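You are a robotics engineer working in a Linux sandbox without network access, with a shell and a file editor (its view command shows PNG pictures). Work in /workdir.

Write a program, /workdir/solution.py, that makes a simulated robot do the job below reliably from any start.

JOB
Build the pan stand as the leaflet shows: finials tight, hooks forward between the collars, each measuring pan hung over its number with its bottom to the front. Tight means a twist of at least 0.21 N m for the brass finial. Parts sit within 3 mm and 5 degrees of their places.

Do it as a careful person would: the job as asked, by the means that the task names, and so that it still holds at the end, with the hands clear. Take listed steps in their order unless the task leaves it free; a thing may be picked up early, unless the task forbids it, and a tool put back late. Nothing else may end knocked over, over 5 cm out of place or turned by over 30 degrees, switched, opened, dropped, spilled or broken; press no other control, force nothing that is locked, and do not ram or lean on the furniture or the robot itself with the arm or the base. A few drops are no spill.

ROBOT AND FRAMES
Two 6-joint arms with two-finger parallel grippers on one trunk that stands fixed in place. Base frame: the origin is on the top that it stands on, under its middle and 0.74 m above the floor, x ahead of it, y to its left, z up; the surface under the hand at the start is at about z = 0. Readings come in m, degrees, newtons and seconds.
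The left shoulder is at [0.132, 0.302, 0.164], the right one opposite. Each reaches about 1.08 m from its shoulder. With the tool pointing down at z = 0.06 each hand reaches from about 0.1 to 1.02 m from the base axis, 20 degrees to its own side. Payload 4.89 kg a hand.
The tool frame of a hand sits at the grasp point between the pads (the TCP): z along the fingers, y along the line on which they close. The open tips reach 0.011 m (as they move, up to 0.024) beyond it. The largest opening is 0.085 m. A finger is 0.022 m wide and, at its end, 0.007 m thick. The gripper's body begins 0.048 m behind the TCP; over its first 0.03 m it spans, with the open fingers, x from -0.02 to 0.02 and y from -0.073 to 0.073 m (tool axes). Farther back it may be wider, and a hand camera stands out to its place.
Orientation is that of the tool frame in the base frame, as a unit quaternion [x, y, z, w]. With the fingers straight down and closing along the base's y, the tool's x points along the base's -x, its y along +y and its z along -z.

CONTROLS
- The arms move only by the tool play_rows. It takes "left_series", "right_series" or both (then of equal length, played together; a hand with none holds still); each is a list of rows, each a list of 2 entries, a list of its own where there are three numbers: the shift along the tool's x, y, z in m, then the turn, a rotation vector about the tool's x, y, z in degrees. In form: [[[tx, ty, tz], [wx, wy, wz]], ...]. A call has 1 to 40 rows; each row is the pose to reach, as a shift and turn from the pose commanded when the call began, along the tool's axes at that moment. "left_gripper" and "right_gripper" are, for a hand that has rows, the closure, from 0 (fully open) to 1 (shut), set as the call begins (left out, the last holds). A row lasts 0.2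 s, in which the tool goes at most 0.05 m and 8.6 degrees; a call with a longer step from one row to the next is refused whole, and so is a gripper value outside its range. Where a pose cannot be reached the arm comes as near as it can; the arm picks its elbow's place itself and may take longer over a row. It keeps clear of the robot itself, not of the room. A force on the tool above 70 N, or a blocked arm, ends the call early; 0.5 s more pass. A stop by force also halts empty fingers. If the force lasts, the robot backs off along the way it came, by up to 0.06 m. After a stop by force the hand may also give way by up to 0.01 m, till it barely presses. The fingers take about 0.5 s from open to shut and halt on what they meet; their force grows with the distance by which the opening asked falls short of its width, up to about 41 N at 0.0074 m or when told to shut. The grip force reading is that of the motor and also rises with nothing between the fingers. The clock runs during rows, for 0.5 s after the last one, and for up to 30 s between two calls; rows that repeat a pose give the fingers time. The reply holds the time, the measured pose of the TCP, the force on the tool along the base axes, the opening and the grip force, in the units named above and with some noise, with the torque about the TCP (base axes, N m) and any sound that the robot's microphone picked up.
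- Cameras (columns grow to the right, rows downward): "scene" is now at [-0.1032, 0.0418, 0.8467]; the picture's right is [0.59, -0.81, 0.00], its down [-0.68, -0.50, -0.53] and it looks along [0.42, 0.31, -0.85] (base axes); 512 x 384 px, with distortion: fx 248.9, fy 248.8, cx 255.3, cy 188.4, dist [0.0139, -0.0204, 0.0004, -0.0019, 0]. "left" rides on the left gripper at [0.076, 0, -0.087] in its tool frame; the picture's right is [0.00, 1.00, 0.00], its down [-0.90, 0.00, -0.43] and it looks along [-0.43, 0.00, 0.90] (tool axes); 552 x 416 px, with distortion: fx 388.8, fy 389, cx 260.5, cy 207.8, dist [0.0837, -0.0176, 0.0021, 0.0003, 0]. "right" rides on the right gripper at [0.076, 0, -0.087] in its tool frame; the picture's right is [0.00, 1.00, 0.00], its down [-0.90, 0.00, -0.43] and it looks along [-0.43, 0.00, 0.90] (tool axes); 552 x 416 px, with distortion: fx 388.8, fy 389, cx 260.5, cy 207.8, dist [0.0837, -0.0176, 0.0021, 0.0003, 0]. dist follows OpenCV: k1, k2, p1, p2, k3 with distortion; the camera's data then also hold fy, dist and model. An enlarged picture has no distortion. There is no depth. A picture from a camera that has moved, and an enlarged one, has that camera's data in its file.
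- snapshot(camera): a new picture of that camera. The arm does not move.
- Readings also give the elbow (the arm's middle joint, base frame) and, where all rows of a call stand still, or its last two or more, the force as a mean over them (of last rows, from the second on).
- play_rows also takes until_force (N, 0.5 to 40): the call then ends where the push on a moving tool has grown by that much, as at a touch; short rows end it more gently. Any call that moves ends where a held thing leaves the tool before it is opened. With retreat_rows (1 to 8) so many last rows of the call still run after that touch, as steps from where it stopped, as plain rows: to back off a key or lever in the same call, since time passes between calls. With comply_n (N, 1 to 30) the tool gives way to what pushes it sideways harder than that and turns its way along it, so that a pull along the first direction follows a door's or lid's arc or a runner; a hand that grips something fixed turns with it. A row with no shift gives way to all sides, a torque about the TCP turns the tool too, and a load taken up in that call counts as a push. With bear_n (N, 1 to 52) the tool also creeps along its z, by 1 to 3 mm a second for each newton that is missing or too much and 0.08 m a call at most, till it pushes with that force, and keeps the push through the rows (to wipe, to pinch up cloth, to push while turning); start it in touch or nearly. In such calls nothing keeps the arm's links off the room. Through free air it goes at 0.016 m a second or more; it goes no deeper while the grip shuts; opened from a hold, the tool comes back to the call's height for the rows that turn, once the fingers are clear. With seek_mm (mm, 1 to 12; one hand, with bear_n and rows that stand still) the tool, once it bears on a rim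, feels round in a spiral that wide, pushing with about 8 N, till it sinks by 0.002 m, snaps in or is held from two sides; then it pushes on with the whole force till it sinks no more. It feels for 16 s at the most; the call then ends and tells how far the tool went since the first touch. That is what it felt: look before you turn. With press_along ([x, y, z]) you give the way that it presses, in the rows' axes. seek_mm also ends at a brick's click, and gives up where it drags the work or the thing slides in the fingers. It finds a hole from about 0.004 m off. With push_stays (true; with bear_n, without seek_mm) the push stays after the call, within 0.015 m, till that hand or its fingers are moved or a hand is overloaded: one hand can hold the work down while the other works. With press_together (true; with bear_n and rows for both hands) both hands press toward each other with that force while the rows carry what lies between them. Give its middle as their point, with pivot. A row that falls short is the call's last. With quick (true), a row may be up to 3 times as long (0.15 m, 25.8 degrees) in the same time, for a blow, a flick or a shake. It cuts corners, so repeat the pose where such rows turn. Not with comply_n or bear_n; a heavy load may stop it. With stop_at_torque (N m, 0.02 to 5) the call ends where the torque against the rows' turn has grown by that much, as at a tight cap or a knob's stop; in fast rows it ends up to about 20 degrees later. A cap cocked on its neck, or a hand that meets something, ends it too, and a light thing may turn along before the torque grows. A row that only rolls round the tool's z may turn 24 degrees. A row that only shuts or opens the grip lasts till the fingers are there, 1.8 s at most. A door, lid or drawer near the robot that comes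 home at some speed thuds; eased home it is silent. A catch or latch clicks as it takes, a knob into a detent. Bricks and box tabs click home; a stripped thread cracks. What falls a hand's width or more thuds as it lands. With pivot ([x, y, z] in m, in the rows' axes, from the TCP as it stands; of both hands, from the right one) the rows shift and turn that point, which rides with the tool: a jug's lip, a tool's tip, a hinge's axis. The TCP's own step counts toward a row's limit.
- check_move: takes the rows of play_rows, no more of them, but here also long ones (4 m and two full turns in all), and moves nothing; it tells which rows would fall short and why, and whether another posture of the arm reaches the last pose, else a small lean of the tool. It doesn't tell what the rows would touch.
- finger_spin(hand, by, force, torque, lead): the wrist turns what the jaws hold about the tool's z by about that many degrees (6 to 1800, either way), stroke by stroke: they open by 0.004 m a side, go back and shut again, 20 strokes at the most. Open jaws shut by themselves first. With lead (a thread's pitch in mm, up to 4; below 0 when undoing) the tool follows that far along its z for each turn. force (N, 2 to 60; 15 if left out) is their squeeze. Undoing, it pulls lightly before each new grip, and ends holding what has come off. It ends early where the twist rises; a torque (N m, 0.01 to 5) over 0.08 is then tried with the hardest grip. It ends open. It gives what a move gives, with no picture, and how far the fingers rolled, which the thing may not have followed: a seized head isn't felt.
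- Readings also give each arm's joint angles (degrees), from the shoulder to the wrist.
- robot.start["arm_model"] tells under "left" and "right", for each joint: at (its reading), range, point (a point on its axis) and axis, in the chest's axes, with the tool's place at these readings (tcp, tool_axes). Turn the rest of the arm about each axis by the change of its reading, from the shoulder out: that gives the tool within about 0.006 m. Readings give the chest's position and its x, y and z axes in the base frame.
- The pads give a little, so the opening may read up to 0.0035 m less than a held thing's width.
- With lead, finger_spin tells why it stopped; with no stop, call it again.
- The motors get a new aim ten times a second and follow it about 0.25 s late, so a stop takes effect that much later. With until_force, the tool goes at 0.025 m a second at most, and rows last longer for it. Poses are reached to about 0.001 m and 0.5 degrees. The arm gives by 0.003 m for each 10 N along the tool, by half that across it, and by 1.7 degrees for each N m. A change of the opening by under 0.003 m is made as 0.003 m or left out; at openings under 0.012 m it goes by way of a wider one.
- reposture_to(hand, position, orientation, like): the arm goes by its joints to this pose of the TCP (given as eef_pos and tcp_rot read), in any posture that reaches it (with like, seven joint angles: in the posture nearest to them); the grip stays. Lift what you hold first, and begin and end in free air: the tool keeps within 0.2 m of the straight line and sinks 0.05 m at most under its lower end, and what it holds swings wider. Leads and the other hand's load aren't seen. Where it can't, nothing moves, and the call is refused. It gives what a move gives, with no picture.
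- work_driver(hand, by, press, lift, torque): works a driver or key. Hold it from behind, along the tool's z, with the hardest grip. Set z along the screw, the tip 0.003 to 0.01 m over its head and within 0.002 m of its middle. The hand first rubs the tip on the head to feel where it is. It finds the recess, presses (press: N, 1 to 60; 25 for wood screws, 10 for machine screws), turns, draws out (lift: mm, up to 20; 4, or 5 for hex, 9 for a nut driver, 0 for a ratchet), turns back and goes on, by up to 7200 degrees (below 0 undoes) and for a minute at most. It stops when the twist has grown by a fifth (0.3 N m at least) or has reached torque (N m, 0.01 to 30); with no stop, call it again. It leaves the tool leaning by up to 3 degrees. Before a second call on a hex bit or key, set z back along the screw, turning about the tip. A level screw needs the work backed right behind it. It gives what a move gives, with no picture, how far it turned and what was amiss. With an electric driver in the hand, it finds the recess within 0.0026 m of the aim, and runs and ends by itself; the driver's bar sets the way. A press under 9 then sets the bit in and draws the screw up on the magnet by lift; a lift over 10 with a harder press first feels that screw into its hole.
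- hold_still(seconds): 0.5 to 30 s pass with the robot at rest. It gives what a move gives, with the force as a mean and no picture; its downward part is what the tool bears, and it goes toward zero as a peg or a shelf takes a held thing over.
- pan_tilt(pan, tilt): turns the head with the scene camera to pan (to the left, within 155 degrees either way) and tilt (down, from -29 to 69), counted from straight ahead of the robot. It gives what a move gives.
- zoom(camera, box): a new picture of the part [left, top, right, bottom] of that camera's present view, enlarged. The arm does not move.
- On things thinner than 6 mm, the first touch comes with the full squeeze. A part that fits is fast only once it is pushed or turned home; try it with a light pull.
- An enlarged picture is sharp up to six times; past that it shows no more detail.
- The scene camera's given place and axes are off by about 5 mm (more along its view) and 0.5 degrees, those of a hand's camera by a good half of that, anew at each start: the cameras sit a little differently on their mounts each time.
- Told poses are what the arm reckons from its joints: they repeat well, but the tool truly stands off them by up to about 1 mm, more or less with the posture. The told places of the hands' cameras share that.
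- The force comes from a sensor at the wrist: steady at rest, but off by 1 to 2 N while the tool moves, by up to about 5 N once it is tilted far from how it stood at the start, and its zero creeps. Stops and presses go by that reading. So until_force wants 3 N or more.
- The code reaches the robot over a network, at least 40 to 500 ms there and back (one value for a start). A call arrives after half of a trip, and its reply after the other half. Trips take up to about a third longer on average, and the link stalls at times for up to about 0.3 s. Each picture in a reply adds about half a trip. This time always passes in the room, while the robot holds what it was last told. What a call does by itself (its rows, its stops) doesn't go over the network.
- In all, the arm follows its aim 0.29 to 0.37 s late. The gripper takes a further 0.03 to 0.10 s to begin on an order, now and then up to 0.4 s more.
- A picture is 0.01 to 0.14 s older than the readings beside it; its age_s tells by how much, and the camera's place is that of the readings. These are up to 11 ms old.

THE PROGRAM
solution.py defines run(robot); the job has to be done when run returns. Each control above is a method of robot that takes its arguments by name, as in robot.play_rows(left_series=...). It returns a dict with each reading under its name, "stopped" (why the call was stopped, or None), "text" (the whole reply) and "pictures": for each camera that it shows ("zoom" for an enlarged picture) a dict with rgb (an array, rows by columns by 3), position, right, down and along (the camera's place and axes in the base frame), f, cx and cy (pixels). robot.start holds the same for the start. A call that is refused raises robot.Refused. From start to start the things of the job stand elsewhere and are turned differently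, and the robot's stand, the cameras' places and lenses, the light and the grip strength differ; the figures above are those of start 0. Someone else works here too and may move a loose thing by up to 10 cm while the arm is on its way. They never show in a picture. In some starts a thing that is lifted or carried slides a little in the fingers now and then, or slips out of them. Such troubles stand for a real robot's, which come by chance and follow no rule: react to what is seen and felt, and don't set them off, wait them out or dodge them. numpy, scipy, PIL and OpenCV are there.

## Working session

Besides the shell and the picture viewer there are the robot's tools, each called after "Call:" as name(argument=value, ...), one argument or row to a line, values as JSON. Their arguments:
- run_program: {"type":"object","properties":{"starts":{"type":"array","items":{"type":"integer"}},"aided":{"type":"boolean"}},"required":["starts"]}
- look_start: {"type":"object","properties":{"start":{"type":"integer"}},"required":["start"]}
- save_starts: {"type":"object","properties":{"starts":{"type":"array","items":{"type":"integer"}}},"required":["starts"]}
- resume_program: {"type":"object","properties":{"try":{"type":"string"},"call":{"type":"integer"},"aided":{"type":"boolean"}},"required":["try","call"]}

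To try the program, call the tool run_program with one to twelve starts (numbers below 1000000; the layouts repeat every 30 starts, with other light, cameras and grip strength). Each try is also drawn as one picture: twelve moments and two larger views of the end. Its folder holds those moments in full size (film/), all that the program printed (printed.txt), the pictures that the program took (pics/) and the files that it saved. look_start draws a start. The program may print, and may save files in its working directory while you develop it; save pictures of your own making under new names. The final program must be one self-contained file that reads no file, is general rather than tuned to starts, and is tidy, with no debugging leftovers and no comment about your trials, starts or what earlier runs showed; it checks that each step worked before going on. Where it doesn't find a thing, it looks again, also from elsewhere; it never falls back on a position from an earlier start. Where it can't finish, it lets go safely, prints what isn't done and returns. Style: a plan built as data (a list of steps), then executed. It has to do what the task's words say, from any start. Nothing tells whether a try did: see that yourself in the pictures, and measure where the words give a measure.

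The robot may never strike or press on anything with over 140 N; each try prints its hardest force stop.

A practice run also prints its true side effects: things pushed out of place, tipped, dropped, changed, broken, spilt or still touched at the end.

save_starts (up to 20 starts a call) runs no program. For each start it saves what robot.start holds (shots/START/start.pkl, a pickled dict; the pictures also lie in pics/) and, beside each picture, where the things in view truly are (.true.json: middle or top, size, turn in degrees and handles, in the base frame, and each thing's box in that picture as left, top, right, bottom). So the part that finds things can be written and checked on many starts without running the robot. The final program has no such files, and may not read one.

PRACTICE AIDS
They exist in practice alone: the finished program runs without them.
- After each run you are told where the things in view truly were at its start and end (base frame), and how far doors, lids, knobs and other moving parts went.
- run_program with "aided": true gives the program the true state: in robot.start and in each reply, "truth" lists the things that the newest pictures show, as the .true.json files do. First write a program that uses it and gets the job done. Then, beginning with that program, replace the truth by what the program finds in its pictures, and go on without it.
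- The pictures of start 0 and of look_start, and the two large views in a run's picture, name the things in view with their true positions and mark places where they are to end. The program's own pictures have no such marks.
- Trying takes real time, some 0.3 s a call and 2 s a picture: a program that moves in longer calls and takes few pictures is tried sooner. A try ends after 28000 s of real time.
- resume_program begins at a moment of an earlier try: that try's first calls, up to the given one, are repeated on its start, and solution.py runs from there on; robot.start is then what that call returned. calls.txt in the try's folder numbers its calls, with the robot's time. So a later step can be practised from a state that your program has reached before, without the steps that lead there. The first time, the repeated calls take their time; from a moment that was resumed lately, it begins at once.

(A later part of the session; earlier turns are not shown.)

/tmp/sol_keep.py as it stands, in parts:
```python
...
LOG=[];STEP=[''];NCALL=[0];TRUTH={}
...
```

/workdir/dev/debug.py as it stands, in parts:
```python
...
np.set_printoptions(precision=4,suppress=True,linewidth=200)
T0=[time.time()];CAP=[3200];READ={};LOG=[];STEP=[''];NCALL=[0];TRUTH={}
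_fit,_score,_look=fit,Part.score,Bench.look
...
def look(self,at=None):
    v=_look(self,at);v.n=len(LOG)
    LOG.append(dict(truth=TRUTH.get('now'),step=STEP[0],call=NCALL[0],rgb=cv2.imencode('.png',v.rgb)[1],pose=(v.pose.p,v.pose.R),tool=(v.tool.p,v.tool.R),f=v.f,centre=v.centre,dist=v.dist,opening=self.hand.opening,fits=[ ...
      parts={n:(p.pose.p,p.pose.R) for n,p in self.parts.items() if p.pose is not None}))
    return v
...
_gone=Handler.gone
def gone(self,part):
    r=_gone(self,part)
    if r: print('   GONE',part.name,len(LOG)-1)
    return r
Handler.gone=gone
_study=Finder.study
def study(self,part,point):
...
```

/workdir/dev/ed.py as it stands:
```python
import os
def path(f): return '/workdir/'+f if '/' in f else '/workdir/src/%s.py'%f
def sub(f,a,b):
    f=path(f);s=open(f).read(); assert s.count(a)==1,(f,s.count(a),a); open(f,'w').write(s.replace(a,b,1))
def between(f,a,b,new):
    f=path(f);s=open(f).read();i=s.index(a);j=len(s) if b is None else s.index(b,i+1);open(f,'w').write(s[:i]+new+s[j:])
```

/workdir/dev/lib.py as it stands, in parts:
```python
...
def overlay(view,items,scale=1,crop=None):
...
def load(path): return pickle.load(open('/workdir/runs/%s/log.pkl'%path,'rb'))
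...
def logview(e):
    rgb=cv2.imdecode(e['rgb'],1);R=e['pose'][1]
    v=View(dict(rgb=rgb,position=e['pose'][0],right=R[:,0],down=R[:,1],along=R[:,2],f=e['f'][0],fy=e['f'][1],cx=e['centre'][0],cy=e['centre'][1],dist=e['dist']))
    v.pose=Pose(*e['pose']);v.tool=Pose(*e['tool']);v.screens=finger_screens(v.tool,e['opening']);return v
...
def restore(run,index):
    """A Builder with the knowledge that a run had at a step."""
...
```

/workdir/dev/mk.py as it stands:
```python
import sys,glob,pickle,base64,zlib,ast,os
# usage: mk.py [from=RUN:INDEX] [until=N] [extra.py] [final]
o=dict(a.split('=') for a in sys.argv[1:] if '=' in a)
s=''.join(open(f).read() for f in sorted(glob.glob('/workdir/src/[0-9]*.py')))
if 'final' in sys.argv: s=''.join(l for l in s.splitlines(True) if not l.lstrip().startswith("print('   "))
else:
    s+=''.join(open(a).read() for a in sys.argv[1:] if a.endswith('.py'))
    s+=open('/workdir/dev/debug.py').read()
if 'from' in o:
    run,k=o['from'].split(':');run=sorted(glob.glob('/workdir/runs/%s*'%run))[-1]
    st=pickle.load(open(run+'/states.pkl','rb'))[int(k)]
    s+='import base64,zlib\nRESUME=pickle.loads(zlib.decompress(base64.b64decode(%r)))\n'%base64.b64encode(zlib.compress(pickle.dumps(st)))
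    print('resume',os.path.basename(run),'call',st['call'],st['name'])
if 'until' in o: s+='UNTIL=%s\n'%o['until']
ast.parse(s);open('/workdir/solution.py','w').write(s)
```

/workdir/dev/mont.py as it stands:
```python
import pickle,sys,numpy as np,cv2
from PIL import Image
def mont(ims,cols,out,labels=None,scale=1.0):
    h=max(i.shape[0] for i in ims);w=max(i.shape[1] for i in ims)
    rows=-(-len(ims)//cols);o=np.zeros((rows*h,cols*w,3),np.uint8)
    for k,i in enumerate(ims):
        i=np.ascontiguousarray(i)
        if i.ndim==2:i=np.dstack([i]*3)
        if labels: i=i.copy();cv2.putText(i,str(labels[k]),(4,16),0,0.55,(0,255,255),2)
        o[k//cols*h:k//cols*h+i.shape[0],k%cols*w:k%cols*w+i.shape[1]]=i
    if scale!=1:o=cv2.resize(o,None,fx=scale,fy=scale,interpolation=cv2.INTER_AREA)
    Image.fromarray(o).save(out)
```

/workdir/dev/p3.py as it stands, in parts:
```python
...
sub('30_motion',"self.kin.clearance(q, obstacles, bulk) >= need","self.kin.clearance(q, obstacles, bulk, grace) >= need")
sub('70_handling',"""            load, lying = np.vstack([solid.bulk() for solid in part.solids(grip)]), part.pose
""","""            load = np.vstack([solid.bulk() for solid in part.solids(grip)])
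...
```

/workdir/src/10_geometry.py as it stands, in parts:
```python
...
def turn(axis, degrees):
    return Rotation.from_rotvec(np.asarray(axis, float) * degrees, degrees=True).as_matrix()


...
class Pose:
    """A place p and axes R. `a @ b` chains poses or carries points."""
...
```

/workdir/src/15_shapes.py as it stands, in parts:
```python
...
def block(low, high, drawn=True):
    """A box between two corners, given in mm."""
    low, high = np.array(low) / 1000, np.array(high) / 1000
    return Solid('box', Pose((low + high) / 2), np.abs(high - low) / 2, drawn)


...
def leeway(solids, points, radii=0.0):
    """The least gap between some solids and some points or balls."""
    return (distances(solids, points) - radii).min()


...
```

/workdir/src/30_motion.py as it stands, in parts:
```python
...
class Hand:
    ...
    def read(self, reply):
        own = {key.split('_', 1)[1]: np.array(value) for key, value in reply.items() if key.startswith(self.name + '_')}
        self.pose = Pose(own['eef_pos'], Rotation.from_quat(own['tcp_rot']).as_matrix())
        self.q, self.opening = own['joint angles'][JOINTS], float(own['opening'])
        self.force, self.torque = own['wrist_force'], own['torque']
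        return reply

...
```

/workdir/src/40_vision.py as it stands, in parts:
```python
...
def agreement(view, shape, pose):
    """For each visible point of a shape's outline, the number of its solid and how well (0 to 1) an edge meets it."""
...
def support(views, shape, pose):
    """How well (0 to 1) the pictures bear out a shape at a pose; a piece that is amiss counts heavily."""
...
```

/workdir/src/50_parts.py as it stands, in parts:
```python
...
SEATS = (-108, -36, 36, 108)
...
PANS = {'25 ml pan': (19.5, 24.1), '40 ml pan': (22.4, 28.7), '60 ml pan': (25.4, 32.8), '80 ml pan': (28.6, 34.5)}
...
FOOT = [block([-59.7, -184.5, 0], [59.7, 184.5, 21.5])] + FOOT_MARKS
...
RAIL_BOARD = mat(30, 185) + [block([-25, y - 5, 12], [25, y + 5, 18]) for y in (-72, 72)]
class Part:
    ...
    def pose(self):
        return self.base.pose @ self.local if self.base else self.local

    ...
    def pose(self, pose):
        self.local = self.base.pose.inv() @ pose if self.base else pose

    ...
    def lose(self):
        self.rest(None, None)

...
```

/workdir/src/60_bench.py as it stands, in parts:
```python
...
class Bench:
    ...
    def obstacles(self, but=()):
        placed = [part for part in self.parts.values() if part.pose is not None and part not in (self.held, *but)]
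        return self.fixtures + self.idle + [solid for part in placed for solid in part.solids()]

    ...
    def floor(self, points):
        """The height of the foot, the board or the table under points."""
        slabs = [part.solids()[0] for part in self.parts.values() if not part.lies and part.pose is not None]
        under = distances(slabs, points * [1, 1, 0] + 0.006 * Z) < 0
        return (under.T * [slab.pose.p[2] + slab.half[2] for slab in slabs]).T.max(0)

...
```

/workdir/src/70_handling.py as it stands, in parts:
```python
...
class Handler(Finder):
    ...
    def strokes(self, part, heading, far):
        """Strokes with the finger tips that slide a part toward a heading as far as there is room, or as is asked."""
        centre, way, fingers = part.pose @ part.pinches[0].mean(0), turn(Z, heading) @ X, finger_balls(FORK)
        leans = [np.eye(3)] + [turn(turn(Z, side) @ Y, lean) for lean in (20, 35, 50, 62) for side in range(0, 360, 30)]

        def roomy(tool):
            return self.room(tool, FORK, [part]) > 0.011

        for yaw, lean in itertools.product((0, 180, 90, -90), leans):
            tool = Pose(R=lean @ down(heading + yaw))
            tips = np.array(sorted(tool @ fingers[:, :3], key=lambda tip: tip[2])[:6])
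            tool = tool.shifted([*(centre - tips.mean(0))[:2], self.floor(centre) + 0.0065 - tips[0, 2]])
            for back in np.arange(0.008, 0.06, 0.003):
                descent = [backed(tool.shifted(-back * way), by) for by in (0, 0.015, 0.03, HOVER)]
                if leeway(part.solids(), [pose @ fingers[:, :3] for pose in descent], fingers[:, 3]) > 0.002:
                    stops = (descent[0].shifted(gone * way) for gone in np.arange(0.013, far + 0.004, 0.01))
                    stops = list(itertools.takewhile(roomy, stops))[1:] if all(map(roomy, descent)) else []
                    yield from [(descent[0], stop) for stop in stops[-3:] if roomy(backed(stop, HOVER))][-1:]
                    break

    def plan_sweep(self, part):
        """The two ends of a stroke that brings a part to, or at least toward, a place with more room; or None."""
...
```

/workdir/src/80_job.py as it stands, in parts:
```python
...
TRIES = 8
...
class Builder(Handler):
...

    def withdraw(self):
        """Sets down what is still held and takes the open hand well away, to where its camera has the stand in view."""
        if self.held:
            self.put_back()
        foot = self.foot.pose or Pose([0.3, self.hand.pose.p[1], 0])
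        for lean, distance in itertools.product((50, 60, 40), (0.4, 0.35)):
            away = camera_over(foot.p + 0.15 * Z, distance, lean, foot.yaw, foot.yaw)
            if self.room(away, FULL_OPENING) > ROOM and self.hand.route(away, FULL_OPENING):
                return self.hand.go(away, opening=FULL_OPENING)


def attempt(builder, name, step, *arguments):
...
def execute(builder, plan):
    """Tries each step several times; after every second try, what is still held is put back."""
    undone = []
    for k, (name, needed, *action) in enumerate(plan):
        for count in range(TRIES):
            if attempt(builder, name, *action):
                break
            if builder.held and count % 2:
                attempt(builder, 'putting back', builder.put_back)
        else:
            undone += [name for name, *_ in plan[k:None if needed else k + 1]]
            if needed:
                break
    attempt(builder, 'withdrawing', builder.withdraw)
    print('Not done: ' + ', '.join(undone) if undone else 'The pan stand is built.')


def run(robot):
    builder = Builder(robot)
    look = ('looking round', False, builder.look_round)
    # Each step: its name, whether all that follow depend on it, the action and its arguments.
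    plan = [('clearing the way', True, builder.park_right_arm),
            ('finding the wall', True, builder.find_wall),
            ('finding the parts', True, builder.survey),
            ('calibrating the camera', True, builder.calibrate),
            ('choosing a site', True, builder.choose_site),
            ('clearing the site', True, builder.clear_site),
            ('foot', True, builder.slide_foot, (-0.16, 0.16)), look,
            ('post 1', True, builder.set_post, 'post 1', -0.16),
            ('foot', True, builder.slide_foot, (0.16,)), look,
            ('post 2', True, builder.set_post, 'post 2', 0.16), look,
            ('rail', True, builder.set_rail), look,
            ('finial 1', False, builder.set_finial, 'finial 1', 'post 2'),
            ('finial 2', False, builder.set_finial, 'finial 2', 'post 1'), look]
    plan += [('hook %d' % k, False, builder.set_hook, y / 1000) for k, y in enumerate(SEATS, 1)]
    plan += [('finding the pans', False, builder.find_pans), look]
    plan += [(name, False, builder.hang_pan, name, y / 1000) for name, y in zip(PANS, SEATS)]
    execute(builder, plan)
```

View /workdir/pics/a.png

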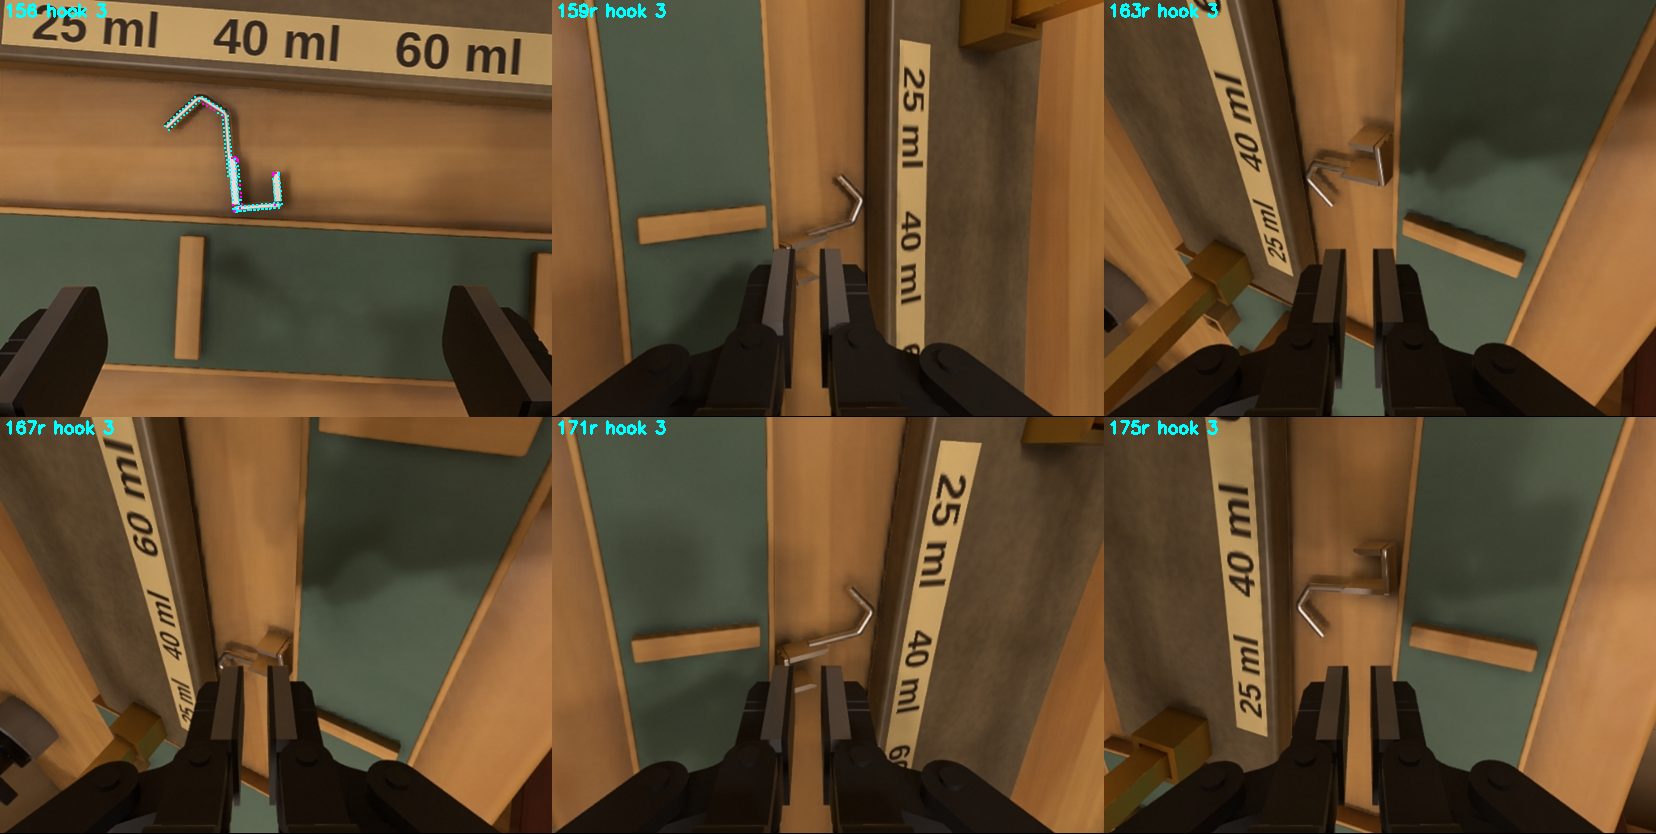

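```bash
cd /workdir/dev; cat > r8.py <<'E'
from lib import *
L=load('047_start199');ims=[]
for n in (156,159,171):
    e=L[n];v=logview(e);P=Pose(*e['parts']['rail board']);print(P,Pose(*e['parts']['foot']))
    full=[block([-33,-188,0],[33,188,11.9])]+RAIL_BOARD
    ims.append(overlay(v,[(full,P),(FOOT,Pose(*e['parts']['foot']))]))
mont(ims,3,'/workdir/pics/a.png',['156','159','171'])
E
python3 r8.py; grep -n "rail board" ../runs/047_start199/notes.txt | cut -c1-150 | head; sed -n 487,490p ../runs/047_start199/calls.txt; python3 - <<'E'
import json,glob
for f in glob.glob('/workdir/shots/19/*.true.json')+glob.glob('/workdir/shots/1/pics/*scene*.true.json'):
    T=json.load(open(f));T=T if isinstance(T,list) else T.get('things',T)
    for t in T:
        if 'board' in t['name']: print(t)
E
```

```text
[511.9 407.9   0.5] mm [-2.64  0.01  0.08] deg [364. 413.   0.] mm [-4.18  0.    0.  ] deg
[511.9 407.9   0.5] mm [-2.64  0.01  0.08] deg [364. 413.   0.] mm [-4.18  0.    0.  ] deg
[511.9 407.9   0.5] mm [-2.64  0.01  0.08] deg [364. 413.   0.] mm [-4.18  0.    0.  ] deg
9:   spot rail board [0, 1, 2, 3] [0.71 0.44 0.26] [499.5 410.2  -0.3] mm [-5.54 -0.13  0.1 ] deg
18:   refit rail board [0, 1, 2, 3] 0.72  [-2.4  0.8  0. ] mm [-0.11  0.    0.  ] deg
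126:   refit rail board [107, 108, 109, 110, 111, 112] 0.85  [0.3 0.3 0.6] mm [-0.08  0.07  0.08] deg
169:   refit rail board [135, 136, 137, 138, 139, 140] 0.85  [0.1 0.2 0.7] mm [-0.07  0.07  0.18] deg
187:   refit rail board [150, 151, 152, 153, 154, 155] 0.50  [14.9 -1.8  0.5] mm [3.   0.01 0.08] deg
258:   refit rail board [221, 222, 223, 224, 225, 226] 0.84  [4.3 2.9 0.4] mm [ 0.77 -0.    0.19] deg
487 1506.0 s snapshot
488 1508.8 s play_rows
489 1510.9 s play_rows
490 1512.8 s play_rows
{'name': 'rail board', 'centre': [0.478, 0.425, 0.009], 'size': [0.376, 0.066, 0.018], 'yaw': 90.0, 'tilt': 0, 'foot_top_z': [0.0, 0.018], 'box': [235, 154, 283, 187]}
{'name': 'hook board', 'centre': [0.385, 0.085, 0.037], 'size': [0.236, 0.276, 0.073], 'yaw': 90.0, 'tilt': 0, 'foot_top_z': [0.0, 0.073], 'box': [260, 176, 349, 263]}
```

View /workdir/pics/a.png

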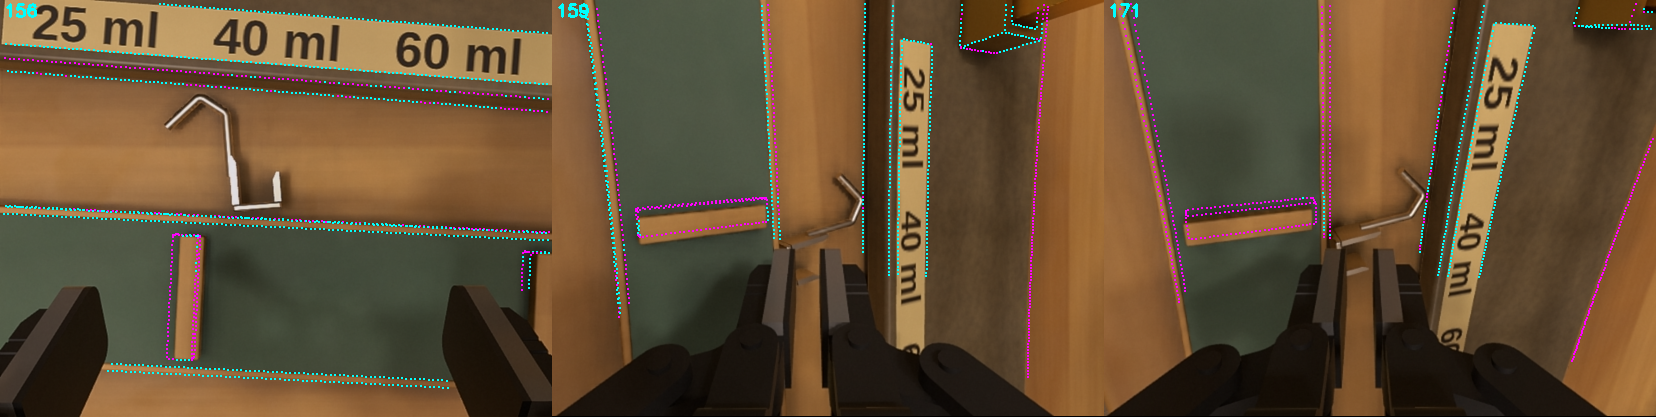

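```bash
cd /workdir/dev; cat dropstat.py; sed -n '/^def leeway/,/^$/p' ../src/15_shapes.py; cat rec.sh; grep -n "def support" -A12 ../src/40_vision.py
```

```text
# dev only: lets parts fall on their way, to practise the recovery
import pickle
_play0=Hand.play;ARM=[None];DICE=[None];FALLEN=set();SHARE={'post':0.17,'rail':0.2,'fini':0.3,'hook':0.2,'ml p':0.3}
def play(self,poses,opening=None,**o):
    if ARM[0] is not None and self.load is not None and len(poses)>8 and not o:
        if ARM[0]<len(poses)-2:
            k=int(ARM[0])+1;ARM[0]=None;rest=(poses[k:]+[poses[-1]]*8)[:8]
            _play0(self,poses[:k]);_play0(self,rest[:2],opening=min(self.opening+0.008,FULL_OPENING));_play0(self,rest[2:5],opening=0)
        else: ARM[0]=max(ARM[0]-len(poses),0)
    return _play0(self,poses,opening,**o)
Hand.play=play
_take0=Handler.take
def take(b,part,*a,**k):
    _take0(b,part,*a,**k);ARM[0]=None
    if DICE[0] is None: DICE[0]=np.random.default_rng(int(abs(b.hand.pose.p[0])*1e6))
    if STEP[0] not in FALLEN:
        FALLEN.add(STEP[0])
        if DICE[0].uniform()<next(v for k,v in SHARE.items() if k in part.name): ARM[0]=DICE[0].uniform(0,65)
Handler.take=take
def leeway(solids, points, radii=0.0):
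    """The least gap between some solids and some points or balls."""
    return (distances(solids, points) - radii).min()

#!/bin/bash
# rec.sh RUNPREFIX : the lines that tell about troubles and recovery
for d in $(ls -d /workdir/runs/$1*); do echo "--- $(basename $d)"; grep -v '^== \|^   refit.*[0-9]  \[\|^   spot\|^   short\|^   inspect\|^   seen\|^   width\|^   spun\|^   peck\|^   foot\|^   rail\|finger_spin\|: touch$\|has slipped\|heard: \|left the tool' $d/notes.txt | python3 -c "
import sys,re
out=[]
for l in sys.stdin:
    l=l.rstrip()
    m=re.match(r'   change \[ *(\S+) +(\S+) .*\] (\S+)',l)
    if m:
        s=' (%.0f %.0f)%s'%(float(m[1])*1000,float(m[2])*1000,m[3]) if float(m[3])>5 else ''
        if out and out[-1].startswith('  ch'): out[-1]+=s
        else: out.append('  ch'+s)
        continue
    if l.startswith('   changes'): out[-1]+=' |'+l[10:${2:-90}];continue
    l=re.sub(r'(SLIP .*) hand .* part (\[.*?\]) mm .* from.*',r'\1 at \2',l)
    l=re.sub(r'(study .*?) \[(.*?)\] \[(\d+).*?\] (\S+) .* up (\[.*?\]) mid',r'\1 [\2] v\3 \4 up\5',l)
    l=re.sub(r'(move .*?) \[.* tool (\[.*?\]) mm (\[.*?\]) deg to (\[.*?\]) mm (\[.*?\]) deg tool .*',r'\1 \2\3 to \4\5',l)
    l=re.sub(r'(-?\d+)\.\d*(?=[ \]])',lambda m:m[0] if m[1] in('0','-0','1','-1') else m[1],l)
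    out.append(re.sub(r' +',' ',l)[:170])
print('\n'.join(out))"; done
98:def support(views, shape, pose):
99-    """How well (0 to 1) the pictures bear out a shape at a pose; a piece that is amiss counts heavily."""
100-    piece, met = np.vstack([agreement(view, shape, pose) for view in views]).T
101-    if len(piece) < 15:
102-        return 0.0
103-    count = np.bincount(piece.astype(int))
104-    share = np.bincount(piece.astype(int), met) / np.maximum(count, 1)
105-    return float(np.exp(np.average(np.log(share + 0.02), weights=np.sqrt(count))))
106-
107-
108-def settle(starts, slope, offsets, clear, blurs):
109-    """Draws several states onto the nearest edges and returns the one that meets most.
110-
```

```bash
cd /workdir/dev; cat > e6.py <<'E'
from ed import *
sub('80_job','''    def withdraw(self):
''','''    def check_pans(self):
        """Looks at the whole stand and notes any pan that has come off meanwhile."""
        self.withdraw()
        for pan in map(self.parts.get, PANS):
            if pan.base and self.gone(pan):
                pan.likely = [pan.pose]
                pan.lose()

    def withdraw(self):
''')
sub('80_job','''    plan += [('finding the pans', False, builder.find_pans), look]
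    plan += [(name, False, builder.hang_pan, name, y / 1000) for name, y in zip(PANS, SEATS)]
''','''    pans = [(name, False, builder.hang_pan, name, y / 1000) for name, y in zip(PANS, SEATS)]
    plan += [('finding the pans', False, builder.find_pans), look, *pans, ('checking the pans', False, builder.check_pans), *pans]
''')
sub('80_job','''    undone = []
    for k, (name, needed, *action) in enumerate(plan):
        for count in range(TRIES):
            if attempt(builder, name, *action):
                break
            if builder.held and count % 2:
                attempt(builder, 'putting back', builder.put_back)
        else:
            undone += [name for name, *_ in plan[k:None if needed else k + 1]]
            if needed:
                break
    attempt(builder, 'withdrawing', builder.withdraw)
    print('Not done: ' + ', '.join(undone) if undone else 'The pan stand is built.')
''','''    done = {name: False for name, *_ in plan}
    for name, needed, *action in plan:
        for count in range(TRIES):
            done[name] = attempt(builder, name, *action)
            if done[name]:
                break
            if builder.held and count % 2:
                attempt(builder, 'putting back', builder.put_back)
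        if needed and not done[name]:
            break
    attempt(builder, 'withdrawing', builder.withdraw)
    undone = [name for name in done if not done[name]]
    print('Not done: ' + ', '.join(undone) if undone else 'The pan stand is built.')
''')
sub('70_handling','''        leans = [np.eye(3)] + [turn(turn(Z, side) @ Y, lean) for lean in (20, 35, 50, 62) for side in range(0, 360, 30)]

''','''        leans = [np.eye(3)] + [turn(turn(Z, side) @ Y, lean) for lean in (20, 35, 50, 62) for side in range(0, 360, 30)]
        beside = [solid for solid in self.obstacles([part]) if solid.pose.p[2] + solid.half[2] > self.floor(centre) + 0.003]
        centre = max((centre + by * np.cross(Z, way) for by in (0, 0.007, -0.007)), key=lambda p: min(leeway(beside, p[None]), 0.018))

''')
s=open('debug.py').read()
s=s.replace("""    r=_gone(self,part)
    if r: print('   GONE',part.name,len(LOG)-1)
""","""    r=_gone(self,part)
    if r: print('   GONE',part.name,len(LOG)-1)
    if STEP[0].startswith('check'):
        sh,p0,p1,scr=LOG[-1]['fits'][-1];v=LAST[0];print('   check',part.name,len(agreement(v,part.shape,Pose(*p1))),'%.2f'%support([v],part.shape,Pose(*p1)))
""").replace("v=_look(self,at);v.n=len(LOG)","v=_look(self,at);v.n=len(LOG);LAST[0]=v").replace("READ={};","READ={};LAST=[None];",1)
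open('debug.py','w').write(s)
E
python3 e6.py; python3 mk.py dropstat.py; sed -i 's/CAP=\[3200\]/CAP=[3600]/' debug.py; python3 mk.py dropstat.py; python3 dry.py 3 11 | cut -c1-100;  cat > r8.py <<'E'
from lib import *
b=restore('047_start199',21);p=b.parts['hook 2'];print(p.pose);t=time.time()
print(b.plan_sweep(p),time.time()-t)
E
python3 r8.py
```

```text
3 19s rows 3880 worst 13 hook 4 move [75.  0.] 3 takes 16 ['Lrail', 'Lfinial 2'] board [0.02 0.  ] e
11 23s rows 3688 worst 13 finial 1 move [ 30. -21.] 10 takes 14 ['Lrail', 'Lfinial 2'] board [0. 0.]
[473.  365.7   7.4] mm [-85.66  -0.42 -91.54] deg
([470.9 391.7  28.1] mm [  77.62    8.54 -145.93] deg, [464.9 369.5  28.1] mm [  77.62    8.54 -145.93] deg) 3.234517812728882
```

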